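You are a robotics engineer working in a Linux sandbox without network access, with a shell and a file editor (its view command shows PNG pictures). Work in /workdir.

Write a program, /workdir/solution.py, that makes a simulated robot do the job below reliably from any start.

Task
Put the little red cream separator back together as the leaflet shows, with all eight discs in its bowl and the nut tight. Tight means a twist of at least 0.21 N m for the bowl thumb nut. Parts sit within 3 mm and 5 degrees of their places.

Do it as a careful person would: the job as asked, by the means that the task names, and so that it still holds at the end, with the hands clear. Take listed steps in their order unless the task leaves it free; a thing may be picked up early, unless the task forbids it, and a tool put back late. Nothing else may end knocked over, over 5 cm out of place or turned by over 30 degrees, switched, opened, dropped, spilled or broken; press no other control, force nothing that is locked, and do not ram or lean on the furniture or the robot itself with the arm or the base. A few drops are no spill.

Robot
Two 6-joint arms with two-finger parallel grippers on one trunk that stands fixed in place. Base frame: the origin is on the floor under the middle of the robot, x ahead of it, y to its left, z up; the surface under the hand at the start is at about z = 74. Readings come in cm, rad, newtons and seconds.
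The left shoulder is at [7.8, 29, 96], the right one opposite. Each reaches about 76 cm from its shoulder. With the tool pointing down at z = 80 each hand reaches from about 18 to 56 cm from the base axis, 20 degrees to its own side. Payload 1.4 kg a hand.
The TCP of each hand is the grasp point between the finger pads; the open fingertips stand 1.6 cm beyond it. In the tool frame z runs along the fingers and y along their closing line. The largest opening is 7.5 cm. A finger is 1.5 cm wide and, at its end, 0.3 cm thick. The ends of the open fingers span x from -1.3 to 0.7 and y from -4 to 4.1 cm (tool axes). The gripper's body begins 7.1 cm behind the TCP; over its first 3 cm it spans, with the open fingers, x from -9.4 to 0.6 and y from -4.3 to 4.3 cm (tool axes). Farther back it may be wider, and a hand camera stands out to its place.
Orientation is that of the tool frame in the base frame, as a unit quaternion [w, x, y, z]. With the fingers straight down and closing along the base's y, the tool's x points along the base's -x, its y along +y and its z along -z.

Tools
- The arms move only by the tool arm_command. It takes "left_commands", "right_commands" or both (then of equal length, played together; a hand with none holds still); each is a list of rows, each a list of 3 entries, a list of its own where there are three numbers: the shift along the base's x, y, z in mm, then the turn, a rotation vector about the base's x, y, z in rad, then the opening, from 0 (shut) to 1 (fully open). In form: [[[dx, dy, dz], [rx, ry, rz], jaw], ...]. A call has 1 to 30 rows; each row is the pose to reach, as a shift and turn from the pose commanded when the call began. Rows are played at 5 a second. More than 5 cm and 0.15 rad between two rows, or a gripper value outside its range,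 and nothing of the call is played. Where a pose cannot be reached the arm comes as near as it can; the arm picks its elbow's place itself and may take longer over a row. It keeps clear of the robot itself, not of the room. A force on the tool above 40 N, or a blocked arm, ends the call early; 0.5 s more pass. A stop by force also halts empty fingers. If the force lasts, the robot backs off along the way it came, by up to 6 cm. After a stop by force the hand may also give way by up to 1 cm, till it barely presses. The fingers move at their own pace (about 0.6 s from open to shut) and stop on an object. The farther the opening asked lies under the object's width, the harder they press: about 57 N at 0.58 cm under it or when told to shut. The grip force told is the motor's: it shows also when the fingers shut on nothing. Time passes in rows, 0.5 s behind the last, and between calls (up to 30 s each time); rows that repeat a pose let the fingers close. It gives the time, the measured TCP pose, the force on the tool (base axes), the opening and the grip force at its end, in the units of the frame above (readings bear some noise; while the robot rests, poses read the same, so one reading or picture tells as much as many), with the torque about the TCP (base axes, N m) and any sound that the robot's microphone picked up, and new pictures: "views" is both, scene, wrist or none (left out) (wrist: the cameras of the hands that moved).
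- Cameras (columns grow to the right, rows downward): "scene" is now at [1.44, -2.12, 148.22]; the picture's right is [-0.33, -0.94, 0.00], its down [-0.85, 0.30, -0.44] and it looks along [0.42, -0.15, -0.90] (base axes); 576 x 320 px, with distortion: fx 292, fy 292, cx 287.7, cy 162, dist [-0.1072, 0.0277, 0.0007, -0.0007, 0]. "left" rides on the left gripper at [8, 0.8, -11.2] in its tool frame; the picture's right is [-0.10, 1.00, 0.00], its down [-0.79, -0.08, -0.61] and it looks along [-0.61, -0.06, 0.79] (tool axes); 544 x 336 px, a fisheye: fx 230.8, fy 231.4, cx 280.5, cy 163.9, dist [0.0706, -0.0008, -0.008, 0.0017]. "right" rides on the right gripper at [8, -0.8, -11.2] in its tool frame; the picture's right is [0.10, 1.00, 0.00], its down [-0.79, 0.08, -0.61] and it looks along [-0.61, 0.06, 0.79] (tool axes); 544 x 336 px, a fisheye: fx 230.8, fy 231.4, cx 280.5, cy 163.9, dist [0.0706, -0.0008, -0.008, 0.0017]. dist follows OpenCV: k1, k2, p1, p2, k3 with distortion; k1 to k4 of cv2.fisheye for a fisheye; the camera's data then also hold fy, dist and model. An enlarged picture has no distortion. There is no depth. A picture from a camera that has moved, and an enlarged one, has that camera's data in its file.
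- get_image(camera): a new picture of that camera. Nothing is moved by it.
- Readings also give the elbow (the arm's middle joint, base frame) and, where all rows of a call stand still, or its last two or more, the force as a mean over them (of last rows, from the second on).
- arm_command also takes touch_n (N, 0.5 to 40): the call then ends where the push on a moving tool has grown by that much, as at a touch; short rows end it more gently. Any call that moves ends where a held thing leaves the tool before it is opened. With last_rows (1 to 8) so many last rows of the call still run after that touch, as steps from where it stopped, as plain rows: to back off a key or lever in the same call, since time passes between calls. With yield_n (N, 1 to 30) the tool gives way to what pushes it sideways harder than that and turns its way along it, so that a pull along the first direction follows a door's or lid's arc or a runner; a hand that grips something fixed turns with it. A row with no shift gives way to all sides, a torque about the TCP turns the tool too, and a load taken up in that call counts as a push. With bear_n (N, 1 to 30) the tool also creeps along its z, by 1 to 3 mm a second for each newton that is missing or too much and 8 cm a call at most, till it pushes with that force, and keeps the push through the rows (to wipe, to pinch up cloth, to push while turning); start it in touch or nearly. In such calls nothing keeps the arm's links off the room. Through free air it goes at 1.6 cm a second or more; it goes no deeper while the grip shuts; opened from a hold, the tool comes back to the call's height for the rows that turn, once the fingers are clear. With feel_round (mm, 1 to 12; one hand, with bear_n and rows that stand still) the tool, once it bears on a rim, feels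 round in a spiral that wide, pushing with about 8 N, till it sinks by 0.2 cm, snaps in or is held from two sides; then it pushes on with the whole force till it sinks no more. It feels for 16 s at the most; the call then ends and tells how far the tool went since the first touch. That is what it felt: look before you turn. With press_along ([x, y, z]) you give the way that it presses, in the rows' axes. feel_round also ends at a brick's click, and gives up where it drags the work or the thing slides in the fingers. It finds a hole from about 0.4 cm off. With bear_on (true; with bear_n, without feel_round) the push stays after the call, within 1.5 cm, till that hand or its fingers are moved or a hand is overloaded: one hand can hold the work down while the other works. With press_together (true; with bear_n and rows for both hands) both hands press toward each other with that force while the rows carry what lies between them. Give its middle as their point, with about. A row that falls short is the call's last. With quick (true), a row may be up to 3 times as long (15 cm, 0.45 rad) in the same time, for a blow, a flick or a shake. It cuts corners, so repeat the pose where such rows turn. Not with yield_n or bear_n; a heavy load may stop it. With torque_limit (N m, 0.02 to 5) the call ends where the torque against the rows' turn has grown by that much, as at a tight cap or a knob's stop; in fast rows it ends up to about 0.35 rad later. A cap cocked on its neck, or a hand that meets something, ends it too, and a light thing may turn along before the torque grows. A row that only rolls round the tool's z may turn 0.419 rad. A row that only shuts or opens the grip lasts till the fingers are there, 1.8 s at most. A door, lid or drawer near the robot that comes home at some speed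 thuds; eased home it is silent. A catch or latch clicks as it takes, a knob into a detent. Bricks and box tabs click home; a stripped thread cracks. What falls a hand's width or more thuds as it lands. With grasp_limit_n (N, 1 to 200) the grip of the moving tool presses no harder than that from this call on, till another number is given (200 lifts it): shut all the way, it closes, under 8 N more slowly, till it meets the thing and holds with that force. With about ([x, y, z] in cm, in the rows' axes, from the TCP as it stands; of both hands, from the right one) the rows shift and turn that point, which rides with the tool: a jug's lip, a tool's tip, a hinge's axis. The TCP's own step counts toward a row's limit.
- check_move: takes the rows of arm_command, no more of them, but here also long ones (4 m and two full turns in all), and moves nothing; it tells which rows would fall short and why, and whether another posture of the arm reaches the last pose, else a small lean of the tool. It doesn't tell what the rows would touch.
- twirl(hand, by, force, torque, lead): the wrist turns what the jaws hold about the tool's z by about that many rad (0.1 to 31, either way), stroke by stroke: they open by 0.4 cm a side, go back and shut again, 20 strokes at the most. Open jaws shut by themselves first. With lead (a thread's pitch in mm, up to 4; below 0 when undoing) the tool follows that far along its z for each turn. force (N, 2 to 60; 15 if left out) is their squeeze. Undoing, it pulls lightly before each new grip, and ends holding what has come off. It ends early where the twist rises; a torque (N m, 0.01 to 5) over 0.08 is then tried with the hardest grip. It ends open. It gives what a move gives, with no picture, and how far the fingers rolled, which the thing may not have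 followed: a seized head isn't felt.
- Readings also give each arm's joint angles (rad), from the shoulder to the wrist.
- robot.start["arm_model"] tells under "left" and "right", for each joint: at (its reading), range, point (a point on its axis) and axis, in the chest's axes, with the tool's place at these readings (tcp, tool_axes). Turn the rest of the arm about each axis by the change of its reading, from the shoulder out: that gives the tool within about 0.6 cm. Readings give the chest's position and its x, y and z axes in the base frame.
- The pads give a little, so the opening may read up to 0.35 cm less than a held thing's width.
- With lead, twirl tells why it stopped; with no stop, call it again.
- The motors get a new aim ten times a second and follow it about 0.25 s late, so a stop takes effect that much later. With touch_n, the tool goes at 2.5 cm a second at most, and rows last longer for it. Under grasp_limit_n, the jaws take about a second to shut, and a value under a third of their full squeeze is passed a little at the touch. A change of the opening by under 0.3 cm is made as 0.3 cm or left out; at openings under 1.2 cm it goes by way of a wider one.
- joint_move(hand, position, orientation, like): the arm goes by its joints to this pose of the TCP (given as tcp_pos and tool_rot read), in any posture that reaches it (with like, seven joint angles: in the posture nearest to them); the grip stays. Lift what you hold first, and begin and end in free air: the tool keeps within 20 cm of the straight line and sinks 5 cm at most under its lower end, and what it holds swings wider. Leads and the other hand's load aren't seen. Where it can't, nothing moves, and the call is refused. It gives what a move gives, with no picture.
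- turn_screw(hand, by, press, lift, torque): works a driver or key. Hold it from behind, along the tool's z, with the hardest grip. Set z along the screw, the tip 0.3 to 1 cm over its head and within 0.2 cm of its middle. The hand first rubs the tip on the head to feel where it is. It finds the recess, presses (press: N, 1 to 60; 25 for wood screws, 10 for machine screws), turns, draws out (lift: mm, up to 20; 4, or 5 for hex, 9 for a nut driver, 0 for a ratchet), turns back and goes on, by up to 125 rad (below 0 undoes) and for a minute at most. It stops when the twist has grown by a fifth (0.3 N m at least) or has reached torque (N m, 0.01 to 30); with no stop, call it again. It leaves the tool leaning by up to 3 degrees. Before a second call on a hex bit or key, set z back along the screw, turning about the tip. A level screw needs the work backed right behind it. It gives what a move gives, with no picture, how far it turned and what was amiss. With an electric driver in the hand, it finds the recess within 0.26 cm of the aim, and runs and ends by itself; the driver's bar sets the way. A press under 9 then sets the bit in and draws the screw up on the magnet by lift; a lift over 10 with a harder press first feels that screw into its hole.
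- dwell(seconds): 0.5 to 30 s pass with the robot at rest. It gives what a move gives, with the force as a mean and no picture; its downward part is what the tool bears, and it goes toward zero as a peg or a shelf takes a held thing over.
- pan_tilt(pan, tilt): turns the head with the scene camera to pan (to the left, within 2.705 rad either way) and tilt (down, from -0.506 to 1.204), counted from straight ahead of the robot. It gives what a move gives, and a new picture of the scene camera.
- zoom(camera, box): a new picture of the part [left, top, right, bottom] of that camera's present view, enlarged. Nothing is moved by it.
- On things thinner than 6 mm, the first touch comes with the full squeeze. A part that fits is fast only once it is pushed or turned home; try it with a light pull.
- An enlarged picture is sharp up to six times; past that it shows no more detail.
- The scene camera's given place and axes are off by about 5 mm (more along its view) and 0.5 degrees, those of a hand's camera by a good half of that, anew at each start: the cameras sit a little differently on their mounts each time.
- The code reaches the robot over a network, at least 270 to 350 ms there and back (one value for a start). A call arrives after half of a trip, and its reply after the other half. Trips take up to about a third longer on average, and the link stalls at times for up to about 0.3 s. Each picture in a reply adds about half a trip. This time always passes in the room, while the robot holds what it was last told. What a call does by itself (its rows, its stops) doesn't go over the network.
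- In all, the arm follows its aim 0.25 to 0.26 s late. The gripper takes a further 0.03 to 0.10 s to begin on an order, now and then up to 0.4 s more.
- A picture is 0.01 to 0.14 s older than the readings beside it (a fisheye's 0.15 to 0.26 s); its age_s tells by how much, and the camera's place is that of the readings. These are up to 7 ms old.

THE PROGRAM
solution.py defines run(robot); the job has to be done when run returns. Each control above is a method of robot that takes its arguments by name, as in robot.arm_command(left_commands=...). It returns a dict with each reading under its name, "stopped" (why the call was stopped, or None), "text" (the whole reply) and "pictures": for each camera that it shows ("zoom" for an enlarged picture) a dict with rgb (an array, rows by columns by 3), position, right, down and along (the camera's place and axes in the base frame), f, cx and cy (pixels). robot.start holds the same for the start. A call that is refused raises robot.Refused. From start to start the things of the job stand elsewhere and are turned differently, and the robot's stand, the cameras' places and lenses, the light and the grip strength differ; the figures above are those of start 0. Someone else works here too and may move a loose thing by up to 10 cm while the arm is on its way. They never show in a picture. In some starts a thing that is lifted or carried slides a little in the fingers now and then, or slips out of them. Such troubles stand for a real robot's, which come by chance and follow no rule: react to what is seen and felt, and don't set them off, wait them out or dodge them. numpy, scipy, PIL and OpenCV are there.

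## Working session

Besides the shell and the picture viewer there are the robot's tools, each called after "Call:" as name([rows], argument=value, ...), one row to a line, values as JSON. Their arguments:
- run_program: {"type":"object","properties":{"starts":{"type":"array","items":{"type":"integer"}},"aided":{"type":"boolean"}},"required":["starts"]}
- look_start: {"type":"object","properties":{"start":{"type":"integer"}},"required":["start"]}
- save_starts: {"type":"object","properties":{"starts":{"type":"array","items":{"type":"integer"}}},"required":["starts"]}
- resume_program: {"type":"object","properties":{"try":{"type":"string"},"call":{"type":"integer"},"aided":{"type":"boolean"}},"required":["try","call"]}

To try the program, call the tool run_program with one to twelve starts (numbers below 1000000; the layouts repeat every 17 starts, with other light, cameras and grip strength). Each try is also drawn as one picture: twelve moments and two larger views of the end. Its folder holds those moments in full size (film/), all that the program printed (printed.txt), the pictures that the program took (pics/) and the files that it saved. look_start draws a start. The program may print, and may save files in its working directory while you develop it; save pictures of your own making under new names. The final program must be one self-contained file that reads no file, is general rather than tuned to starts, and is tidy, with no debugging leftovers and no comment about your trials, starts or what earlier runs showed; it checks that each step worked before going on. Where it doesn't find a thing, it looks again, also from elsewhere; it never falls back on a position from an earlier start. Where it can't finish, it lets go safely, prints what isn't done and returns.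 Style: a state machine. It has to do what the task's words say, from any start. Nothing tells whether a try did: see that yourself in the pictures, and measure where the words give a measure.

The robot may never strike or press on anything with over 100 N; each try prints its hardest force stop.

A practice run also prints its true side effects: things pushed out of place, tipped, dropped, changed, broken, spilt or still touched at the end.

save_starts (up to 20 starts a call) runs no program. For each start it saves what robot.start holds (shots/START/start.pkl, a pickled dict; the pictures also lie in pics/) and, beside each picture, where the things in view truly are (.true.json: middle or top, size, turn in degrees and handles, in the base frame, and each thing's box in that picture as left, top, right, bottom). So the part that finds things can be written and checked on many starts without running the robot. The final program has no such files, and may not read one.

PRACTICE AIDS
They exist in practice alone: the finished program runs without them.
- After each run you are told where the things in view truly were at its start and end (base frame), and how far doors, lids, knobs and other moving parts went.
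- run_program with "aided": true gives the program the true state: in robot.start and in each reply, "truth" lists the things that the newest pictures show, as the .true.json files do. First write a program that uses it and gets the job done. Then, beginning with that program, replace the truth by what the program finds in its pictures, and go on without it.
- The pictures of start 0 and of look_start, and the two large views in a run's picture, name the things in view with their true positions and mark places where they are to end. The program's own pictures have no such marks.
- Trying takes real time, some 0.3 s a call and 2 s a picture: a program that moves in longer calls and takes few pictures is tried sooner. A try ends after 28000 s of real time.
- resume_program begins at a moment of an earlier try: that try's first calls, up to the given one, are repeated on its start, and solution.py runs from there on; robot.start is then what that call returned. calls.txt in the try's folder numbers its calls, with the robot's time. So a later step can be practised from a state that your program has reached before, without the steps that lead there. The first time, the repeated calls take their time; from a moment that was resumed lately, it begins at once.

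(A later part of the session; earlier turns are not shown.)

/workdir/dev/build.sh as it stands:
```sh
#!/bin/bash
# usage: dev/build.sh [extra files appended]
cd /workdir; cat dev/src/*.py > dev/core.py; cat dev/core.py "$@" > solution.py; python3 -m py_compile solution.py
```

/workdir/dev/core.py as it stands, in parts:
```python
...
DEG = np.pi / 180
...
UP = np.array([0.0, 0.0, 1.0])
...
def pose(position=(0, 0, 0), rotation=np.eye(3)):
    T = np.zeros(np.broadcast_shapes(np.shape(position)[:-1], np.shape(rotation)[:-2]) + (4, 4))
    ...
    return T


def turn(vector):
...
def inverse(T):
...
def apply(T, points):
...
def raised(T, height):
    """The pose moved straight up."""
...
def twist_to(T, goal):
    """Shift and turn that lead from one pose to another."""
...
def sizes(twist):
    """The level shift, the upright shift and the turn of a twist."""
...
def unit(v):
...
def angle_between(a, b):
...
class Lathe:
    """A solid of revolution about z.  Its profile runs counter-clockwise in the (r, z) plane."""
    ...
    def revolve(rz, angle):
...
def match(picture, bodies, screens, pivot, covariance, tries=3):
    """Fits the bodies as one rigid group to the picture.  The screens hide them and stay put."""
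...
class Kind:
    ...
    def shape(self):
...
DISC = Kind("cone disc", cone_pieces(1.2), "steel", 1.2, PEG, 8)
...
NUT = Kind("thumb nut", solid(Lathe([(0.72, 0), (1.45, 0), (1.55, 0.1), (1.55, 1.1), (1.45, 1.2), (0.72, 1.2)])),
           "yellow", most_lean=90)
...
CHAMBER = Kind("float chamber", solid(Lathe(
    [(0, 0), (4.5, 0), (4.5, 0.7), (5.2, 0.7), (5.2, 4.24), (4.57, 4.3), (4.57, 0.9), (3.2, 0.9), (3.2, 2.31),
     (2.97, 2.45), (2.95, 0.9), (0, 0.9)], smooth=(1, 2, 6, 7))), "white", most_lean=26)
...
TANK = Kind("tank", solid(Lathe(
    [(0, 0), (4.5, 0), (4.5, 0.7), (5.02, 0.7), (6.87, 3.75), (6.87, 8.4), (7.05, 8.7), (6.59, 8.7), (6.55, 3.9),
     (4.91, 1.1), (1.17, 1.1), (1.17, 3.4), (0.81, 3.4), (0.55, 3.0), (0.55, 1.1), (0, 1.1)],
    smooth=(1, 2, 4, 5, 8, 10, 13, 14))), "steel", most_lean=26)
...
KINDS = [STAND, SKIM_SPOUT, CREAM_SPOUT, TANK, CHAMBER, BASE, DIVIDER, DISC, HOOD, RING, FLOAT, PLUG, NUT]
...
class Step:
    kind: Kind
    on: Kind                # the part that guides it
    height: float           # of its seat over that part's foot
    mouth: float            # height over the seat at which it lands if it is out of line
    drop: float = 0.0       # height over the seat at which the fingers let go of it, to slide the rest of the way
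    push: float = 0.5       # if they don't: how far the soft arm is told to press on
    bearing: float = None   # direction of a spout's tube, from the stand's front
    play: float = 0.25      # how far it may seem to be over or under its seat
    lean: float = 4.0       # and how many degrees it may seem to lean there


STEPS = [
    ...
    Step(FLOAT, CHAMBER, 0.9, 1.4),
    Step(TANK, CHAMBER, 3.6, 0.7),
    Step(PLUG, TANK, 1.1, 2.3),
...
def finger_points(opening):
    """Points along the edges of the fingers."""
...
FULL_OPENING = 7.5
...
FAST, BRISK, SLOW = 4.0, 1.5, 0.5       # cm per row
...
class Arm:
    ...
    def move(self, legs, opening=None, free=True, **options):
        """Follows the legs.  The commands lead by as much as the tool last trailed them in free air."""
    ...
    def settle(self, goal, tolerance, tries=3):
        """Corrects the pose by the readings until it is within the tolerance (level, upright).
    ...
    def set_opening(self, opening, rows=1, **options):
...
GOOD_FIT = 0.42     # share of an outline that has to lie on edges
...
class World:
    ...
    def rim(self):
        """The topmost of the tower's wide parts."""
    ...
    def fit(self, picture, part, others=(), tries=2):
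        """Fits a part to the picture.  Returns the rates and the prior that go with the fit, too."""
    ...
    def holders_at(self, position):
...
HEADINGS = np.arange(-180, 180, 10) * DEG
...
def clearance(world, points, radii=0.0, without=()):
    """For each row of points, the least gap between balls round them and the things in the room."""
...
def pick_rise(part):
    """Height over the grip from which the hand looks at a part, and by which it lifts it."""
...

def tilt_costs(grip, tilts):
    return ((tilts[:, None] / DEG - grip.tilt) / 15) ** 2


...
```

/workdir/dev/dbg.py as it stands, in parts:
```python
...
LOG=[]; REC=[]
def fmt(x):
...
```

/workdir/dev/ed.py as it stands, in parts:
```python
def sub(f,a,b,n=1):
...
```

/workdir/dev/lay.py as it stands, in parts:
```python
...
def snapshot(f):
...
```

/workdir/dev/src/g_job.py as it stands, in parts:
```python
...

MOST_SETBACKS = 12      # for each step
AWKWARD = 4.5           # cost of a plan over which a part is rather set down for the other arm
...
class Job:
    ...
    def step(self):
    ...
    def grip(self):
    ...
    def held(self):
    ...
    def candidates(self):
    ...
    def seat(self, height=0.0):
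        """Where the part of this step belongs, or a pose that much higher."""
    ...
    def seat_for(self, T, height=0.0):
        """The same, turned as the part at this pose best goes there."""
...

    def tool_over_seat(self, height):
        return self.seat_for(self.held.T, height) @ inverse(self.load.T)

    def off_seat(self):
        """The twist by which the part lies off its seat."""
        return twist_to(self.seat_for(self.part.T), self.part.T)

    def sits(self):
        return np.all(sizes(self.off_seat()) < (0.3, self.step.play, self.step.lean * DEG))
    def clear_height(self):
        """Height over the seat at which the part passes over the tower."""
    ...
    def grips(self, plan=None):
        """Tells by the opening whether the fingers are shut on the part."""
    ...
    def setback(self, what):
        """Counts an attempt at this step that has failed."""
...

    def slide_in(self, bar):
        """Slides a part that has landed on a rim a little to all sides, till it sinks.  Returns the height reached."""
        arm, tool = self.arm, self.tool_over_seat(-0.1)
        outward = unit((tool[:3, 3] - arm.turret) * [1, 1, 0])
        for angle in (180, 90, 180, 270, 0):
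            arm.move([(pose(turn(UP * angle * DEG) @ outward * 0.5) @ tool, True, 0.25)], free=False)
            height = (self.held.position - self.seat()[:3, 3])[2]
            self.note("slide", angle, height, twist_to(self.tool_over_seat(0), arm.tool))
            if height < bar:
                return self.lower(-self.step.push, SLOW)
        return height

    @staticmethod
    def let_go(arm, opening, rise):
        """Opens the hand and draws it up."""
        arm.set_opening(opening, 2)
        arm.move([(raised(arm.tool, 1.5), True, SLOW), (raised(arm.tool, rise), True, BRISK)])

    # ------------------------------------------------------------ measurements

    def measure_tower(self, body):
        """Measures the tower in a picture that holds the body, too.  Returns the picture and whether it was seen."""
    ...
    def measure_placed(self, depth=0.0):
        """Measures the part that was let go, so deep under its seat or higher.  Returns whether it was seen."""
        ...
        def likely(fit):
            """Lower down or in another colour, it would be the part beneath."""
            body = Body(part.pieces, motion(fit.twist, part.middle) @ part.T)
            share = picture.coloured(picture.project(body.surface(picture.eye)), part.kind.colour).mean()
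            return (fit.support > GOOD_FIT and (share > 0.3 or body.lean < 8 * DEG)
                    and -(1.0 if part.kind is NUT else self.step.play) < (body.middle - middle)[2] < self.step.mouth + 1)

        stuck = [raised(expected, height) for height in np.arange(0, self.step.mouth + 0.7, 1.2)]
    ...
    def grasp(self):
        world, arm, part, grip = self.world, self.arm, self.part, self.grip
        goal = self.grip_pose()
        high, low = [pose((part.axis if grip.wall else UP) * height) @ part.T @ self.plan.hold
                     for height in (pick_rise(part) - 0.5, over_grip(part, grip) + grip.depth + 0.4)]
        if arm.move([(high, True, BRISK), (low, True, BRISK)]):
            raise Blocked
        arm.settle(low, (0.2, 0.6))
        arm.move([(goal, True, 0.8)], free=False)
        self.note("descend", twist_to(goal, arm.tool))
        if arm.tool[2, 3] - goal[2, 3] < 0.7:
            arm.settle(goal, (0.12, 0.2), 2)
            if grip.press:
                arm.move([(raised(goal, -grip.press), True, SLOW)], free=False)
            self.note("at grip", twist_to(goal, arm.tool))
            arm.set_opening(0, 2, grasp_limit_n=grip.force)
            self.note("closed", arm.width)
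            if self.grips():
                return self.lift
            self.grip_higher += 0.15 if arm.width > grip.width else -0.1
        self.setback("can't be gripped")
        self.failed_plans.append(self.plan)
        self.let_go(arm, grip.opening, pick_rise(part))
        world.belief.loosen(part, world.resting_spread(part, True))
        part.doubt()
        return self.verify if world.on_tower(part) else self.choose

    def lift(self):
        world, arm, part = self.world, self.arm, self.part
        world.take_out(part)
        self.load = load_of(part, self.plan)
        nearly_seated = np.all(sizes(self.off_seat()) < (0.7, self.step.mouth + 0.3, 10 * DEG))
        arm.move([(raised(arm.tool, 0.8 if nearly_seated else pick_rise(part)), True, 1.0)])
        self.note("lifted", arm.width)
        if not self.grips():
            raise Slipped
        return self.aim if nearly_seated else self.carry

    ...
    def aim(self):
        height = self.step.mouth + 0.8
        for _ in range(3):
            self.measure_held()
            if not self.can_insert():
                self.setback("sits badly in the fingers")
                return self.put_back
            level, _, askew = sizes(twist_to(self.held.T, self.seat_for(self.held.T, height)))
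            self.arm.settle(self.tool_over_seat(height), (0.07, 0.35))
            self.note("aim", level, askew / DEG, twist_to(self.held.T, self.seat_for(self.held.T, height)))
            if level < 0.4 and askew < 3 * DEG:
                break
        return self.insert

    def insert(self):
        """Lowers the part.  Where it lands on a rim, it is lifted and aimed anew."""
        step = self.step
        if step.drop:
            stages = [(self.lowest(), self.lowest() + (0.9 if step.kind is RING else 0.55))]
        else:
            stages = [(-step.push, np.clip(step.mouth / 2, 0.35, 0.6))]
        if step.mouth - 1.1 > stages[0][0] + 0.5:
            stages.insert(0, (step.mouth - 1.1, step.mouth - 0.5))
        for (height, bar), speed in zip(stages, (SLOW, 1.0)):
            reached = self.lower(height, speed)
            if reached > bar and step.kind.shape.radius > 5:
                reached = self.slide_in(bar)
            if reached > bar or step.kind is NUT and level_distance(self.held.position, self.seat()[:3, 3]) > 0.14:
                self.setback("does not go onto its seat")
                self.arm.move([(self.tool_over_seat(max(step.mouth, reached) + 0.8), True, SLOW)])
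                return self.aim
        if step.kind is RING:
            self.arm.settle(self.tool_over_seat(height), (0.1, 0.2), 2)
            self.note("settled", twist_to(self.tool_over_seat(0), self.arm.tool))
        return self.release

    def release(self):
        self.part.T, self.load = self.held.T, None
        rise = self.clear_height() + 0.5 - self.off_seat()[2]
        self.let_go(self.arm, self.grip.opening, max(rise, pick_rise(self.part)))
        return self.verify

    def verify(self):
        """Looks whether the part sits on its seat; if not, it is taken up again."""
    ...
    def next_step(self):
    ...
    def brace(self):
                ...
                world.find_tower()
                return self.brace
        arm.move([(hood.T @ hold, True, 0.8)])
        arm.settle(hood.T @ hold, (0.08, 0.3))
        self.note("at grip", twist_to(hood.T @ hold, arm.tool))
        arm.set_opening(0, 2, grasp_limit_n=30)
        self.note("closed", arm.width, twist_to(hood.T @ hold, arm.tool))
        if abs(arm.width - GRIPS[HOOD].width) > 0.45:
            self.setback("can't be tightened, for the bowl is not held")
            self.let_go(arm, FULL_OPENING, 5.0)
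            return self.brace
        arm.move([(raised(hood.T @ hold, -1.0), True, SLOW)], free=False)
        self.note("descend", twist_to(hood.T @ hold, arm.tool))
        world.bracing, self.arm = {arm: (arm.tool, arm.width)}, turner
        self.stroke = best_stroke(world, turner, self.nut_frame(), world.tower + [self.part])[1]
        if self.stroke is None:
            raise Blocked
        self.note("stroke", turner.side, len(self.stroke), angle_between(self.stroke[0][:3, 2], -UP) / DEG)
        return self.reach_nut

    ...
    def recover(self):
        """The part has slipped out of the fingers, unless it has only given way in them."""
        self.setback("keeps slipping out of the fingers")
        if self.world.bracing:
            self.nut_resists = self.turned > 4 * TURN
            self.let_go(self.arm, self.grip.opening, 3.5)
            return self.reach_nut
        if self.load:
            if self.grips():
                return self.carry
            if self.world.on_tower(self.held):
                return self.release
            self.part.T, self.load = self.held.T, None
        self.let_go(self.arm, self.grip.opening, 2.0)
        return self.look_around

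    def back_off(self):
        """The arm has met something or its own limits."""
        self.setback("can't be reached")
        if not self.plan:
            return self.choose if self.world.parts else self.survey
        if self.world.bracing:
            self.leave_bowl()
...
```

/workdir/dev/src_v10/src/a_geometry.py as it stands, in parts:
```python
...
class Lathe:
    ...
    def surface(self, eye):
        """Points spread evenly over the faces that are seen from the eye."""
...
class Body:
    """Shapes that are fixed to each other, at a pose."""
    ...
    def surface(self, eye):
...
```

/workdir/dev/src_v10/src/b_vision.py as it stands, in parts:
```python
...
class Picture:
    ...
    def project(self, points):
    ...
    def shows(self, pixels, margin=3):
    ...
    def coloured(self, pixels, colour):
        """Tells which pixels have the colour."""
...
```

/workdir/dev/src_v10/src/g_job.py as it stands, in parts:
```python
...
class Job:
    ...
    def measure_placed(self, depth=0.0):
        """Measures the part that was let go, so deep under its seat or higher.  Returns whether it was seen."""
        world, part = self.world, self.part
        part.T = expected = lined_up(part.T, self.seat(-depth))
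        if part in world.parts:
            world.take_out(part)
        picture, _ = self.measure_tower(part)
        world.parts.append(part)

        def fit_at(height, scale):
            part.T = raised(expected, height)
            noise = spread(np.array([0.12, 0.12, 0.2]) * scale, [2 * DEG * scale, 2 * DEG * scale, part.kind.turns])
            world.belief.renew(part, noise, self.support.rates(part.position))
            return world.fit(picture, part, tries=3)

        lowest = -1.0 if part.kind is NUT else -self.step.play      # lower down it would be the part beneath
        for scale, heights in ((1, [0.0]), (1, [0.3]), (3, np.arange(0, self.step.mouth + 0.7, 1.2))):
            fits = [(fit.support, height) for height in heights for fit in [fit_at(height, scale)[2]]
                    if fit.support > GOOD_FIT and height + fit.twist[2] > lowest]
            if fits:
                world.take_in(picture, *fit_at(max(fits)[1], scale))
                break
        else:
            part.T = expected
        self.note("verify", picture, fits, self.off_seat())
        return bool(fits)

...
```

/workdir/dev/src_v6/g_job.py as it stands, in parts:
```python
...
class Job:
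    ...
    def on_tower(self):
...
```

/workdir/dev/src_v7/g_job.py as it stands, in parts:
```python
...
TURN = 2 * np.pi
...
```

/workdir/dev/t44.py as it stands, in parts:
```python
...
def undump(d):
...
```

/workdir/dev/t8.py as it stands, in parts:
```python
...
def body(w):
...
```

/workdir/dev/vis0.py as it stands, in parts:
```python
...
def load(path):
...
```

```bash
cd /workdir; sed -n 1,14p dev/t44.py; cat > dev/t66.py <<'E'
# tank insertions: frames and results
exec(open('/workdir/dev/t44.py').read().split("CASES=")[0])
import re,sys
name=sys.argv[1]
for lf in sorted(glob.glob('/workdir/runs/0[23][0-9]_*/log.txt')):
    run=lf.split('/')[-2]
    if run<'029': continue
    L=open(lf).read().split('\n'); on=False; first=None
    for i,l in enumerate(L):
        if l.startswith('== step'): on=(' '+name+' ') in l and ('float chamber' not in l or name=='chamber')
        if not on: continue
        m=re.match(r'\s+\[(\d+) \d+s\] (descend -0.50|verify) (.*)',l)
        if not m: continue
        n=int(m[1]); v=re.findall(r'\[([^\]]*)\]',m[3])
        ps=[f for f in sorted(glob.glob(f'/workdir/runs/{run}/p*.pkl')) if int(f[-8:-4])<=n]
        d=pickle.load(open(ps[-1],'rb')); T=d['tool']
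        if T is None or run>='033': continue
        out=unit((T[:3,3]-[7.8,-29 if 'right' in [x for x in L[:i] if x.startswith('== step')][-1] else 29,0])*[1,1,0]); side=np.cross(UP,out)
        st=[p for p in d['parts'] if p[0]=='stand'][0][1][:3,3]; toc=unit((st-T[:3,3])*[1,1,0]); fw=unit(T[:3,2]*[1,1,0])
        x=np.array(v[0].split(),float); r=np.array(v[1].split(),float)
        print(run,n,m[2][:7],'rs %5.2f %5.2f z %5.2f'%(x@out,x@side,x[2]),'| fw %5.2f toc %5.2f'%(x@fw,x@toc),'| pitch %4.1f roll %4.1f'%(r@side,r@out),'| fw.out %.2f toc.side %.2f tilt %.0f'%(fw@out,toc@side,angle_between(T[:3,2],-UP)/DEG))
E
cd dev; python3 t66.py tank 2>&1 | sort -k3,3 -s | cut -c1-150
```

```text
# any-pose search trial
import time
exec(open('/workdir/dev/lay.py').read())
from draw import overlay,save
import draw
def undump(d):
    if isinstance(d['rgb'],bytes): d['rgb']=cv2.imdecode(np.frombuffer(d['rgb'],np.uint8),1)
    p=Picture(dict(rgb=d['rgb'],position=d['T'][:3,3],right=d['T'][:3,0],down=d['T'][:3,1],along=d['T'][:3,2],f=d['f'][0],fy=d['f'][1],cx=d['c'][0],cy=d['c'][1],model=d['lens'],dist=d['k'])); p.source=None; return p
def truths(d):
    t=d.get('truth') or []; return sum([v if isinstance(v,list) else [v] for v in t.values()],[]) if isinstance(t,dict) else t
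def case(run,n,kind):
    d=pickle.load(open(f'/workdir/runs/{run}/p{n:04d}.pkl','rb')); p=undump(d)
    f=[f for f in sorted(glob.glob(f'/workdir/runs/{run}/s*.bin')) if int(f.split('/')[-1][1:5])<n][-1]
    job=snapshot(f); w=job.world
029_start34 422 descend rs -0.05 -0.01 z  0.05 | fw -0.05 toc -0.02 | pitch -0.6 roll -0.0 | fw.out 1.00 toc.side 1.00 tilt 35
029_start35 578 descend rs  0.36 -0.11 z  0.59 | fw  0.36 toc  0.11 | pitch -2.0 roll -0.2 | fw.out 1.00 toc.side -1.00 tilt 44
029_start35 583 descend rs -0.10  0.02 z  0.00 | fw -0.10 toc -0.02 | pitch -0.3 roll -0.1 | fw.out 1.00 toc.side -1.00 tilt 45
029_start36 530 descend rs  0.15  0.25 z  0.55 | fw  0.15 toc  0.24 | pitch -1.7 roll  0.7 | fw.out 1.00 toc.side 1.00 tilt 35
029_start36 534 descend rs  0.35  0.10 z  0.57 | fw  0.35 toc  0.08 | pitch -1.7 roll  0.3 | fw.out 1.00 toc.side 1.00 tilt 35
029_start36 539 descend rs -0.12  0.05 z  0.02 | fw -0.12 toc  0.06 | pitch -0.0 roll  0.1 | fw.out 1.00 toc.side 1.00 tilt 35
029_start38 490 descend rs -0.11  0.02 z  0.13 | fw -0.11 toc -0.03 | pitch -0.6 roll  0.1 | fw.out 0.99 toc.side -0.99 tilt 34
029_start41 326 descend rs -0.07  0.01 z  0.03 | fw -0.07 toc -0.02 | pitch -0.5 roll -0.0 | fw.out 1.00 toc.side -0.99 tilt 35
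029_start42 467 descend rs -0.03 -0.00 z  0.01 | fw -0.03 toc  0.00 | pitch -0.3 roll -0.1 | fw.out 1.00 toc.side -1.00 tilt 35
029_start43 477 descend rs -0.06 -0.03 z  0.12 | fw -0.06 toc  0.03 | pitch -0.8 roll -0.1 | fw.out 1.00 toc.side -1.00 tilt 35
029_start47 456 descend rs -0.07  0.02 z  0.07 | fw -0.07 toc -0.03 | pitch -0.4 roll  0.2 | fw.out 1.00 toc.side -1.00 tilt 35
029_start50 580 descend rs  0.01  0.04 z  0.73 | fw  0.01 toc  0.04 | pitch -1.8 roll  0.0 | fw.out 1.00 toc.side 1.00 tilt 32
032_start69 570 descend rs  0.71  0.16 z  0.54 | fw  0.68 toc  0.26 | pitch -2.1 roll  0.2 | fw.out 0.99 toc.side 0.99 tilt 38
032_start69 585 descend rs  0.37 -0.05 z  0.57 | fw  0.37 toc -0.02 | pitch -1.4 roll -0.3 | fw.out 0.99 toc.side 1.00 tilt 37
032_start69 597 descend rs -0.07 -0.00 z  0.04 | fw -0.07 toc -0.01 | pitch -0.0 roll -0.1 | fw.out 0.99 toc.side 1.00 tilt 40
032_start69 624 descend rs  0.21  0.13 z  0.50 | fw  0.19 toc  0.15 | pitch -1.7 roll  0.4 | fw.out 0.99 toc.side 1.00 tilt 45
032_start69 629 descend rs  0.19  0.04 z  0.56 | fw  0.18 toc  0.05 | pitch -1.7 roll  0.1 | fw.out 0.99 toc.side 1.00 tilt 46
032_start69 635 descend rs  0.29  0.00 z  0.52 | fw  0.29 toc  0.02 | pitch -1.9 roll  0.2 | fw.out 0.99 toc.side 1.00 tilt 46
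032_start69 640 descend rs  0.29  0.09 z  0.56 | fw  0.28 toc  0.12 | pitch -1.8 roll  0.1 | fw.out 0.99 toc.side 1.00 tilt 45
032_start69 644 descend rs  0.34 -0.00 z  0.61 | fw  0.34 toc  0.02 | pitch -1.6 roll  0.1 | fw.out 0.99 toc.side 1.00 tilt 45
032_start69 650 descend rs  0.29  0.10 z  0.54 | fw  0.27 toc  0.13 | pitch -2.1 roll  0.3 | fw.out 0.99 toc.side 1.00 tilt 45
032_start69 659 descend rs  0.31  0.18 z  0.71 | fw  0.28 toc  0.20 | pitch -1.7 roll  0.6 | fw.out 0.99 toc.side 1.00 tilt 44
032_start69 665 descend rs -0.04  0.04 z  0.08 | fw -0.05 toc  0.04 | pitch -0.5 roll -0.0 | fw.out 0.99 toc.side 0.99 tilt 45
032_start70 460 descend rs -0.16 -0.03 z  0.09 | fw -0.16 toc -0.03 | pitch -0.6 roll -0.1 | fw.out 1.00 toc.side 1.00 tilt 35
032_start71 427 descend rs -0.10  0.00 z  0.12 | fw -0.10 toc -0.00 | pitch -0.7 roll -0.1 | fw.out 1.00 toc.side -1.00 tilt 35
032_start74 498 descend rs -0.04 -0.03 z  0.11 | fw -0.04 toc  0.03 | pitch -0.9 roll -0.0 | fw.out 1.00 toc.side -1.00 tilt 35
032_start75 603 descend rs -0.07  0.04 z  0.10 | fw -0.07 toc -0.05 | pitch -1.0 roll  0.0 | fw.out 1.00 toc.side -0.99 tilt 36
032_start76 522 descend rs  0.01  0.05 z  0.00 | fw  0.01 toc  0.05 | pitch -0.5 roll  0.2 | fw.out 1.00 toc.side 1.00 tilt 35
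032_start79 473 descend rs -0.16  0.03 z  0.03 | fw -0.16 toc -0.03 | pitch -0.5 roll -0.0 | fw.out 1.00 toc.side -1.00 tilt 40
032_start81 426 descend rs -0.11  0.05 z -0.03 | fw -0.11 toc  0.05 | pitch -0.7 roll  0.3 | fw.out 1.00 toc.side 1.00 tilt 35
032_start82 599 descend rs -0.14  0.03 z  0.10 | fw -0.14 toc  0.03 | pitch -0.9 roll -0.0 | fw.out 1.00 toc.side 1.00 tilt 34
032_start84 653 descend rs -0.14  0.04 z  0.10 | fw -0.15 toc  0.04 | pitch -0.9 roll  0.0 | fw.out 1.00 toc.side 1.00 tilt 35
029_start34 425 verify rs -0.07 -0.09 z  0.09 | fw -0.06 toc -0.09 | pitch  0.2 roll  0.1 | fw.out 1.00 toc.side 1.00 tilt 39
029_start35 586 verify rs -0.13 -0.03 z  0.05 | fw -0.13 toc  0.04 | pitch -0.1 roll -0.1 | fw.out 1.00 toc.side -0.99 tilt 49
029_start36 542 verify rs -0.11 -0.02 z  0.07 | fw -0.11 toc -0.01 | pitch  0.0 roll  0.0 | fw.out 1.00 toc.side 0.99 tilt 37
029_start38 493 verify rs -0.11  0.04 z  0.15 | fw -0.10 toc -0.04 | pitch -0.0 roll -0.1 | fw.out 0.99 toc.side -1.00 tilt 37
029_start41 329 verify rs -0.06  0.13 z  0.15 | fw -0.05 toc -0.14 | pitch -0.1 roll -0.0 | fw.out 1.00 toc.side -1.00 tilt 38
029_start42 470 verify rs -0.02  0.05 z  0.12 | fw -0.02 toc -0.05 | pitch -0.2 roll -0.1 | fw.out 1.00 toc.side -1.00 tilt 38
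029_start43 480 verify rs -0.04  0.08 z  0.12 | fw -0.03 toc -0.08 | pitch  0.0 roll -0.1 | fw.out 1.00 toc.side -1.00 tilt 38
029_start47 459 verify rs -0.05  0.13 z  0.09 | fw -0.05 toc -0.13 | pitch  0.1 roll -0.2 | fw.out 1.00 toc.side -1.00 tilt 39
032_start69 602 verify rs -0.36 -0.05 z -0.15 | fw -0.35 toc -0.03 | pitch -1.3 roll  0.4 | fw.out 0.99 toc.side 1.00 tilt 45
032_start69 606 verify rs  0.22 -0.07 z  0.52 | fw  0.23 toc -0.04 | pitch  0.0 roll  0.1 | fw.out 0.99 toc.side 0.99 tilt 42
032_start69 668 verify rs -0.07 -0.02 z  0.11 | fw -0.06 toc -0.02 | pitch -0.4 roll  0.0 | fw.out 0.99 toc.side 1.00 tilt 49
032_start70 463 verify rs -0.10 -0.05 z  0.11 | fw -0.10 toc -0.04 | pitch -0.0 roll  0.1 | fw.out 1.00 toc.side 0.99 tilt 39
032_start71 430 verify rs -0.03  0.04 z  0.15 | fw -0.03 toc -0.04 | pitch -0.0 roll -0.1 | fw.out 1.00 toc.side -1.00 tilt 37
032_start74 501 verify rs  0.00  0.12 z  0.12 | fw  0.00 toc -0.12 | pitch -0.1 roll -0.1 | fw.out 1.00 toc.side -1.00 tilt 38
032_start75 606 verify rs -0.01  0.16 z  0.13 | fw  0.01 toc -0.16 | pitch  0.0 roll  0.0 | fw.out 1.00 toc.side -1.00 tilt 40
032_start76 525 verify rs -0.02 -0.08 z  0.17 | fw -0.02 toc -0.08 | pitch -0.2 roll  0.0 | fw.out 1.00 toc.side 1.00 tilt 39
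032_start79 476 verify rs -0.07  0.10 z  0.07 | fw -0.07 toc -0.09 | pitch -0.0 roll -0.1 | fw.out 1.00 toc.side -0.99 tilt 45
032_start81 429 verify rs -0.11 -0.03 z  0.04 | fw -0.11 toc -0.02 | pitch -0.3 roll  0.1 | fw.out 1.00 toc.side 1.00 tilt 38
032_start82 602 verify rs -0.04  0.01 z  0.12 | fw -0.04 toc  0.01 | pitch -0.1 roll -0.0 | fw.out 1.00 toc.side 1.00 tilt 38
032_start84 656 verify rs -0.11 -0.06 z  0.10 | fw -0.11 toc -0.05 | pitch  0.0 roll  0.0 | fw.out 1.00 toc.side 1.00 tilt 40
```

```bash
cd /workdir/dev; for k in 'skim milk spout' 'cream spout' chamber hood 'bowl base' plug; do echo "## $k"; python3 t66.py "$k" 2>&1 | awk '{k=$3; if(k=="descend" && $8>0.33) k="FAIL"; n[k]++; r[k]+=$5; s[k]+=$6; z[k]+=$8; rr[k]+=$5*$5; t[k]+=$13; if(k=="FAIL") print "   ",$0} END{for(k in n) printf "%s n=%d r=%.2f(sd %.2f) s=%.2f z=%.2f toc=%.2f\n",k,n[k],r[k]/n[k],sqrt(rr[k]/n[k]-(r[k]/n[k])^2),s[k]/n[k],z[k]/n[k],t[k]/n[k]}' | cut -c1-140; done
```

```text
## skim milk spout
verify n=19 r=-0.01(sd 0.03) s=0.02 z=0.01 toc=-0.00
descend n=19 r=-0.00(sd 0.04) s=0.01 z=0.05 toc=0.00
## cream spout
verify n=19 r=0.04(sd 0.04) s=0.02 z=-0.01 toc=0.03
descend n=19 r=0.05(sd 0.05) s=-0.00 z=-0.03 toc=0.02
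## chamber
verify n=19 r=0.04(sd 0.04) s=0.03 z=-0.02 toc=-0.01
descend n=19 r=0.05(sd 0.08) s=0.04 z=-0.02 toc=-0.03
## hood
    029_start35 238 descend rs  0.09 -0.09 z  0.41 | fw  0.09 toc  0.09 | pitch -0.8 roll -0.4 | fw.out 1.00 toc.side -0.01 tilt 25
    029_start38 229 descend rs  0.04 -0.07 z  0.36 | fw  0.05 toc  0.05 | pitch -1.1 roll -0.2 | fw.out 1.00 toc.side -0.17 tilt 35
verify n=24 r=-0.02(sd 0.09) s=0.01 z=0.04 toc=0.02
descend n=21 r=0.14(sd 0.08) s=-0.03 z=0.08 toc=0.15
FAIL n=2 r=0.07(sd 0.02) s=-0.08 z=0.39 toc=0.07
## bowl base
    032_start72 30 descend rs  0.01  0.01 z  0.39 | fw  0.01 toc  0.01 | pitch -0.2 roll  0.1 | fw.out 1.00 toc.side -0.11 tilt 29
verify n=31 r=0.01(sd 0.04) s=-0.01 z=0.03 toc=-0.03
descend n=30 r=-0.03(sd 0.04) s=-0.01 z=0.00 toc=-0.03
FAIL n=1 r=0.01(sd 0.00) s=0.01 z=0.39 toc=0.01
## plug
verify n=19 r=0.03(sd 0.04) s=0.02 z=-0.12 toc=0.03
descend n=18 r=0.14(sd 0.04) s=0.01 z=-0.17 toc=0.14
```

```bash
cd /workdir; sed -n 1,150p dev/src/b_vision.py | grep -n 'def coloured' -A14; grep -n 'def surface' -A16 dev/src/a_geometry.py; grep -n 'def distance_from_above' -B1 -A12 dev/src/a_geometry.py; cat > dev/t67.py <<'E'
# colour shares of placed parts in verify pictures
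exec(open('/workdir/dev/t44.py').read().split("CASES=")[0])
import re,collections
S=collections.defaultdict(list)
for lf in sorted(glob.glob('/workdir/runs/03[0-9]_*/log.txt')+glob.glob('/workdir/runs/029_*/log.txt')):
    run=lf.split('/')[-2]; kind=None
    for l in open(lf):
        if l.startswith('== step'): kind=[k for k in KINDS if re.match(r'== step \d+ '+k.name+' (left|right)',l)][0]
        m=re.match(r'\s+\[(\d+) \d+s\] verify (0\.\d+) ',l)
        if not m: continue
        if kind is DISC and int(m[1])%4: continue
        d=pickle.load(open(f'/workdir/runs/{run}/p{int(m[1]):04d}.pkl','rb')); p=undump(d)
        b=Body(kind.pieces,d['parts'][-1][1]); px=p.project(b.surface(p.eye))
        ok=p.shows(px,2); px=px[ok]
        share=p.coloured(px,kind.colour).mean(); v=p.rgb[px[:,1].astype(int),px[:,0].astype(int)].max(1)
        S[kind.name].append((float(m[2]),share,np.median(v),run,int(m[1])))
for k,v in S.items():
    a=np.array([x[:3] for x in v]); print(k,len(v),'support',np.percentile(a[:,0],[0,5,50]).round(2),'share',np.percentile(a[:,1],[0,5,50,100]).round(2),'bright',np.percentile(a[:,2],[0,50,95,100]))
print([(r[-7:],n,round(s,2),round(c,2),b) for s,c,b,r,n in sorted(S['bowl ring'],key=lambda x:x[1])[:16]])
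E
cd dev; python3 t67.py
```

```text
51:    def coloured(self, pixels, colour):
52-        """Tells which pixels have the colour."""
53-        if colour not in self.maps:
54-            smooth = cv2.blur(self.rgb, (2, 2)).astype(np.float32)
55-            self.maps[colour] = np.pad(COLOURS[colour](*smooth.transpose(2, 0, 1)), 1)
56-        at = np.clip(pixels + 1.5, 0, self.size + 1).astype(int)
57-        return self.maps[colour][at[..., 1], at[..., 0]]
58-
59-    def trace(self, points, tangents):
60-        """Pixels of outline points and the outline's normals there."""
61-        pixels = self.project(points)
62-        return pixels, unit(self.project(points + 0.01 * tangents) - pixels)[:, ::-1] * [-1, 1]
63-
64-    def edges(self, pixels, normals, reach):
65-        """Offset along each normal to the likeliest edge within reach, and its strength (0 to 1)."""
177:    def surface(self, eye):
178-        """Points spread evenly over the faces that are seen from the eye."""
179-        area = np.cumsum(self.length * (self.start[:, 0] + self.end[:, 0]))
180-        k = np.arange(240)
181-        face = np.searchsorted(area, (k + 0.5) / len(k) * area[-1])
182-        rz = self.start[face] + (self.end - self.start)[face] * (0.25 + 0.5 * (k * 0.7549 % 1))[:, None]
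183-        points = self.revolve(rz + 0.012 * self.normal[face], k * 2.39996)
184-        return points[~self.hides(points, eye)]
185-
186-    def hides(self, points, eye):
187-        """Tells for each point whether the solid lies between it and the eye."""
188-        ray = eye - points
189-        z, dz = points[:, 2:], ray[:, 2:] + 1e-9
190-        pp, pd, dd = [(a[:, :2] * b[:, :2]).sum(1, keepdims=True)
191-                      for a, b in ((points, points), (points, ray), (ray, ray))]
192-        low, high = np.minimum(self.start, self.end), np.maximum(self.start, self.end)
193-        flat = low[:, 1] == high[:, 1]
--
310:    def surface(self, eye):
311-        shape, frame, back = next(self.placed())
312-        return apply(frame, shape.surface(apply(back, eye)))
313-
314-    def hides(self, points, eye):
315-        hit = np.zeros(len(points), bool)
316-        for shape, _, back in self.placed():
317-            local, origin = apply(back, points), apply(back, eye)
318-            near = np.ones(len(points), bool)
319-            if isinstance(shape, Lathe):
320-                miss = np.linalg.norm(np.cross(shape.middle - origin, unit(local - origin)), axis=1)
321-                near = miss < np.hypot(shape.radius, shape.height / 2)
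322-            if near.any():
323-                hit[near] |= shape.hides(local[near], origin)
324-        return hit
325-
326-    def distance(self, points):
328-
329:    def distance_from_above(self, points):
330-        """Like distance, but the space under the body's widest level counts as taken."""
331-        rim = self.points()
332-        reach = level_distance(rim, self.position)
333-        return self.distance(np.maximum(points, [-np.inf, -np.inf, rim[reach > reach.max() - 0.3, 2].mean()]))
334-
335-
336-def solid(shape):
337-    return [(shape, np.eye(4))]
338-
bowl base 43 support [0.52 0.56 0.62] share [0.66 0.67 0.72 0.81] bright [111.  155.  196.6 215.5]
bowl ring 95 support [0.42 0.48 0.7 ] share [0.   0.06 0.72 0.92] bright [ 38.    63.   136.55 187.5 ]
cone disc 43 support [0.47 0.55 0.74] share [0.7  0.72 0.82 1.  ] bright [116.  145.  183.6 195. ]
dividing disc 40 support [0.44 0.44 0.52] share [0.86 0.94 0.99 1.  ] bright [187.5 243.  255.  255. ]
bowl hood 22 support [0.67 0.71 0.8 ] share [0.48 0.49 0.57 0.72] bright [ 94.   117.   154.92 161.  ]
thumb nut 143 support [0.51 0.57 0.66] share [0.3  0.44 0.72 0.88] bright [ 94.  128.  168.8 226. ]
skim milk spout 26 support [0.74 0.74 0.82] share [0.62 0.63 0.7  0.9 ] bright [ 67.  126.  168.  179.5]
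cream spout 24 support [0.69 0.7  0.8 ] share [0.81 0.83 0.88 0.96] bright [108.   137.25 164.25 165.5 ]
float chamber 24 support [0.55 0.55 0.66] share [0.72 0.73 0.9  0.97] bright [141. 173. 211. 218.]
float 19 support [0.51 0.54 0.64] share [0.75 0.75 0.79 0.81] bright [150.  187.  212.2 214. ]
tank 25 support [0.43 0.66 0.75] share [0.88 0.91 0.97 1.  ] bright [ 68.   96.  109.2 111.5]
plug 18 support [0.42 0.44 0.57] share [0.47 0.53 0.79 0.97] bright [47.   63.   78.52 81.5 ]
[('start84', 105, 0.43, np.float64(0.0), np.float64(159.0)), ('start84', 124, 0.42, np.float64(0.0), np.float64(145.0)), ('start84', 126, 0.43, np.float64(0.02), np.float64(135.0)), ('start84', 103, 0.48, np.float64(0.02), np.float64(146.0)), ('start84', 58, 0.48, np.float64(0.06), np.float64(139.0)), ('start84', 60, 0.48, np.float64(0.06), np.float64(135.5)), ('start84', 79, 0.45, np.float64(0.06), np.float64(187.5)), ('start74', 58, 0.68, np.float64(0.27), np.float64(90.0)), ('start71', 73, 0.62, np.float64(0.32), np.float64(83.0)), ('start71', 75, 0.66, np.float64(0.32), np.float64(83.0)), ('start71', 104, 0.77, np.float64(0.33), np.float64(85.0)), ('start38', 46, 0.78, np.float64(0.39), np.float64(80.0)), ('start50', 54, 0.68, np.float64(0.4), np.float64(79.0)), ('start77', 108, 0.75, np.float64(0.43), np.float64(86.0)), ('start74', 95, 0.71, np.float64(0.45), np.float64(76.0)), ('start71', 51, 0.78, np.float64(0.46), np.float64(77.0))]
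```

```bash
cd /workdir; cp -r dev/src dev/src_v11
python3 - <<'E'
exec(open('/workdir/dev/ed.py').read())
sub('g','MOST_SETBACKS = 12 ','MOST_SETBACKS = 15 ')
sub('c','''    lean: float = 4.0       # and how many degrees it may seem to lean there
''','''    lean: float = 4.0       # and how many degrees it may seem to lean there
    short: float = 0.0      # how far short of the seat it is aimed, as the soft arm gives way outward when it presses
''')
sub('c','Step(TANK, CHAMBER, 3.6, 0.7),','Step(TANK, CHAMBER, 3.6, 0.7, short=0.2),')
sub('g','''    def tool_over_seat(self, height):
        return self.seat_for(self.held.T, height) @ inverse(self.load.T)
''','''    def tool_over_seat(self, height):
        """The tool's pose with the held part so high over its seat.  A wide part is aimed aside after a setback."""
        outward = unit((self.seat()[:3, 3] - self.arm.turret) * [1, 1, 0])
        shift = -self.step.short * outward
        if self.setbacks and self.part.kind.shape.radius > 5:
            shift += 0.12 * turn(UP * (self.setbacks + 1) * 80 * DEG) @ outward
        return pose(shift) @ self.seat_for(self.held.T, height) @ inverse(self.load.T)
''')
s=open('/workdir/dev/src/g_job.py').read()
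a=s.index('    def slide_in(self, bar):'); b=s.index('    @staticmethod\n    def let_go')
open('/workdir/dev/src/g_job.py','w').write(s[:a]+s[b:])
sub('g','''            if reached > bar and step.kind.shape.radius > 5:
                reached = self.slide_in(bar)
''','')
sub('g','''            level, _, askew = sizes(twist_to(self.held.T, self.seat_for(self.held.T, height)))
            self.arm.settle(self.tool_over_seat(height), (0.07, 0.35))
''','''            goal = self.tool_over_seat(height)
            level, _, askew = sizes(twist_to(self.held.T, goal @ self.load.T))
            self.arm.settle(goal, (0.07, 0.35))
''')
sub('g','''            return (fit.support > GOOD_FIT and (share > 0.3 or body.lean < 8 * DEG)
                    and -(1.0 if part.kind is NUT else self.step.play) < (body.middle - middle)[2] < self.step.mouth + 1)
''','''            lowest = -1.0 if part.kind is NUT else -self.step.play
            return (fit.support > GOOD_FIT and (share > 0.3 or body.lean < 8 * DEG and share + fit.support > 0.65)
                    and lowest < (body.middle - middle)[2] < self.step.mouth + 1)
''')
sub('g','''        self.setback("can't be gripped")
        self.failed_plans.append(self.plan)
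        self.let_go(arm, grip.opening, pick_rise(part))
''','''        self.let_go(arm, grip.opening, pick_rise(part))
        self.setback("can't be gripped")
        self.failed_plans.append(self.plan)
''')
sub('g','''            self.setback("can't be tightened, for the bowl is not held")
            self.let_go(arm, FULL_OPENING, 5.0)
''','''            self.let_go(arm, FULL_OPENING, 5.0)
            self.setback("can't be tightened, for the bowl is not held")
''')
sub('g','''        self.part.T, self.load = self.held.T, None
        rise = self.clear_height()''','''        if self.load:
            self.part.T, self.load = self.held.T, None
        rise = self.clear_height()''')
sub('g','''        self.setback("keeps slipping out of the fingers")
        if self.world.bracing:
            self.nut_resists = self.turned > 4 * TURN
            self.let_go(self.arm, self.grip.opening, 3.5)
            return self.reach_nut
        if self.load:
            if self.grips():
                return self.carry
            if self.world.on_tower(self.held):
                return self.release
            self.part.T, self.load = self.held.T, None
        self.let_go(self.arm, self.grip.opening, 2.0)
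        return self.look_around
''','''        if self.load:
            with contextlib.suppress(Slipped):
                self.arm.set_opening(0, 3)
            if not self.grips():
                self.part.T, self.load = self.held.T, None
        if not self.load:
            self.let_go(self.arm, self.grip.opening, 3.5 if self.world.bracing else 2.0)
        self.setback("keeps slipping out of the fingers")
        if self.world.bracing:
            self.nut_resists = self.turned > 4 * TURN
            return self.reach_nut
        if self.load:
            return self.carry
        return self.release if self.world.on_tower(self.part) else self.look_around
''')
sub('g','''        arm.move([(raised(arm.tool, 0.8 if nearly_seated else pick_rise(part)), True, 1.0)])
''','''        aside = way_out(world, arm, part)
        legs = [(pose(aside + 0.2 * UP) @ arm.tool, True, SLOW)] if aside.any() else []
        arm.move(legs + [(pose(aside + UP * (0.8 if nearly_seated else pick_rise(part))) @ arm.tool, True, 1.0)])
''')
sub('f','''def tilt_costs(grip, tilts):''','''def way_out(world, arm, part):
    """The level shift that draws a gripped part out from under its neighbour's rim."""
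    shifts = np.vstack([np.zeros(3)] + [Lathe.revolve((reach, 0), HEADINGS[::3]) for reach in (1, 2, 3)])
    points = np.vstack([part.points(), apply(arm.tool, finger_points(arm.width))])
    gaps = clearance(world, points + shifts[:, None] + 0.2 * UP, without=world.fixtures)
    if gaps[0] > 0 or world.on_tower(part) or world.holders_at(part.position) and part.lean < 5 * DEG:
        return shifts[0]
    return shifts[np.argmax(np.minimum(gaps, 0.6) - 0.15 * np.linalg.norm(shifts, axis=1))]


def tilt_costs(grip, tilts):''')
E
cat > dev/t68.py <<'E'
# phantom test: look for step k's part in the last verify picture of step k-1
exec(open('/workdir/dev/t44.py').read().split("CASES=")[0])
import sys
for run in sys.argv[1:]:
    fs=sorted(glob.glob(f'/workdir/runs/{run}/s*verify.bin')); out=[]
    last={int(f.split('_')[-1].split('-')[0]):f for f in fs}
    for k,f in last.items():
        if k in (12,19) : continue
        n0=int(f.split('/')[-1][1:5]); ps=[q for q in sorted(glob.glob(f'/workdir/runs/{run}/p*.pkl')) if int(q[-8:-4])>n0]
        d=pickle.load(open(ps[0],'rb')); p=undump(d)
        job=snapshot(f); w=job.world; a=job.arm; p.source=a; a.width=d['width']; a.calibration.true_poses=lambda q,dr:d['tool'][None]
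        a.look=lambda pts:p; LOG.clear(); job.note=lambda *x:LOG.append(fmt([y for y in x if not isinstance(y,Picture)]))
        if not job.measure_placed(): out.append(f'{k}:REAL-MISSED'); continue
        job.next_step()
        if not job.steps or not job.candidates(): continue
        job.part=job.candidates()[0]; job.part.T=job.seat(); r=job.measure_placed()
        if r: out.append(f'{k+1} {job.part.kind.name} sits={job.sits()} {LOG[-1]}')
    print(run,len(last),*out,sep='\n   ',flush=True)
E
dev/build.sh dev/dbg.py; cd dev; (OMP_NUM_THREADS=1 python3 t68.py 032_start70 032_start74 032_start81 > out/t68a.txt 2>&1 & OMP_NUM_THREADS=1 python3 t68.py 032_start71 032_start76 032_start79 > out/t68b.txt 2>&1; wait); cat out/t68a.txt out/t68b.txt | cut -c1-170
```

```text
032_start70
   19
   2 cone disc sits=True verify 0.49 0 [-0.05  0.07 -0.11] [-1.  -0.8 -0. ]
   3 cone disc sits=True verify 0.76 0 [-0.11 -0.03 -0.2 ] [-0.2  0.3 -0. ]
   4 cone disc sits=True verify 0.77 0 [-0.07 -0.07 -0.21] [ 0.  -0.1  0. ]
   5 cone disc sits=True verify 0.80 0 [-0.08 -0.05 -0.21] [ 0.1 -0.1  0. ]
   6 cone disc sits=True verify 0.77 0 [-0.03 -0.03 -0.22] [ 0.1 -0.2  0. ]
   7 cone disc sits=True verify 0.76 0 [-0.04 -0.05 -0.24] [-0.   0.1 -0. ]
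   9 cone disc sits=True verify 0.70 0 [-0.06  0.07 -0.22] [0.3 0.2 0. ]
032_start74
   19
   2 cone disc sits=True verify 0.48 0 [-0.06 -0.02 -0.16] [ 0.  -1.5 -0. ]
   3 cone disc sits=False verify 0.48 2 [-0.22 -0.08  0.37] [ 2.2 -8.6 -0. ]
   4 cone disc sits=True verify 0.80 0 [-0.08 -0.02 -0.21] [-0.2 -0.2 -0. ]
   6 cone disc sits=True verify 0.84 0 [-0.1   0.01 -0.2 ] [-0.2  0.  -0. ]
   7 cone disc sits=True verify 0.81 0 [-0.08 -0.   -0.24] [-0.1  0.  -0. ]
   8 cone disc sits=True verify 0.78 0 [-0.05 -0.   -0.23] [-0.2  0.4 -0. ]
032_start81
   19
   2 cone disc sits=True verify 0.53 0 [-0.13  0.06 -0.07] [-1.8  0.6  0. ]
   3 cone disc sits=True verify 0.70 0 [-0.08 -0.08 -0.22] [-0.  0.  0.]
   4 cone disc sits=True verify 0.73 0 [-0.1  -0.06 -0.21] [ 0.2 -0.3 -0. ]
   5 cone disc sits=True verify 0.72 0 [-0.12 -0.08 -0.23] [ 0.2 -0.3 -0. ]
   6 cone disc sits=True verify 0.71 0 [-0.04 -0.05 -0.2 ] [ 0.3 -0.1  0. ]
   8 cone disc sits=True verify 0.77 0 [-0.05  0.05 -0.21] [0.3 0.2 0. ]
   10 dividing disc sits=True verify 0.50 0 [-0.06  0.09 -0.23] [0.4 0.3 0. ]
032_start71
   19
   3 cone disc sits=False verify 0.57 1 [-0.07 -0.07 -0.03] [ 2.2 -4.8 -0. ]
   4 cone disc sits=True verify 0.78 0 [-0.08 -0.05 -0.22] [0.1 0.  0. ]
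   5 cone disc sits=True verify 0.83 0 [-0.07 -0.01 -0.23] [ 0.  -0.1 -0. ]
   6 cone disc sits=True verify 0.79 0 [-0.1  -0.01 -0.22] [ 0.  -0.1 -0. ]
   7 cone disc sits=True verify 0.81 0 [-0.05 -0.04 -0.24] [ 0.1 -0.1 -0. ]
   8 cone disc sits=True verify 0.79 0 [-0.07 -0.06 -0.19] [ 0. -0. -0.]
   10 dividing disc sits=True verify 0.47 0 [-0.1  -0.02 -0.23] [-0.2  0.1  0. ]
032_start76
   19
   2 cone disc sits=True verify 0.45 0 [-0.06 -0.04 -0.16] [ 0.1 -1.1 -0. ]
   3 cone disc sits=True verify 0.70 0 [-0.07 -0.07 -0.2 ] [-0.2  0.6  0. ]
   4 cone disc sits=True verify 0.73 0 [-0.08 -0.05 -0.22] [-0.1  0.1  0. ]
   5 cone disc sits=True verify 0.71 0 [-0.09  0.01 -0.22] [-0.1  0.2  0. ]
   6 cone disc sits=True verify 0.73 0 [-0.11 -0.02 -0.2 ] [-0.1  0.1 -0. ]
   7 cone disc sits=True verify 0.70 0 [-0.07 -0.06 -0.22] [-0.2  0.3  0. ]
   8 cone disc sits=True verify 0.73 0 [-0.03 -0.04 -0.23] [-0.  0.  0.]
032_start79
   19
   2 cone disc sits=True verify 0.49 0 [-0.1   0.06 -0.07] [-1.3 -0.9  0. ]
```

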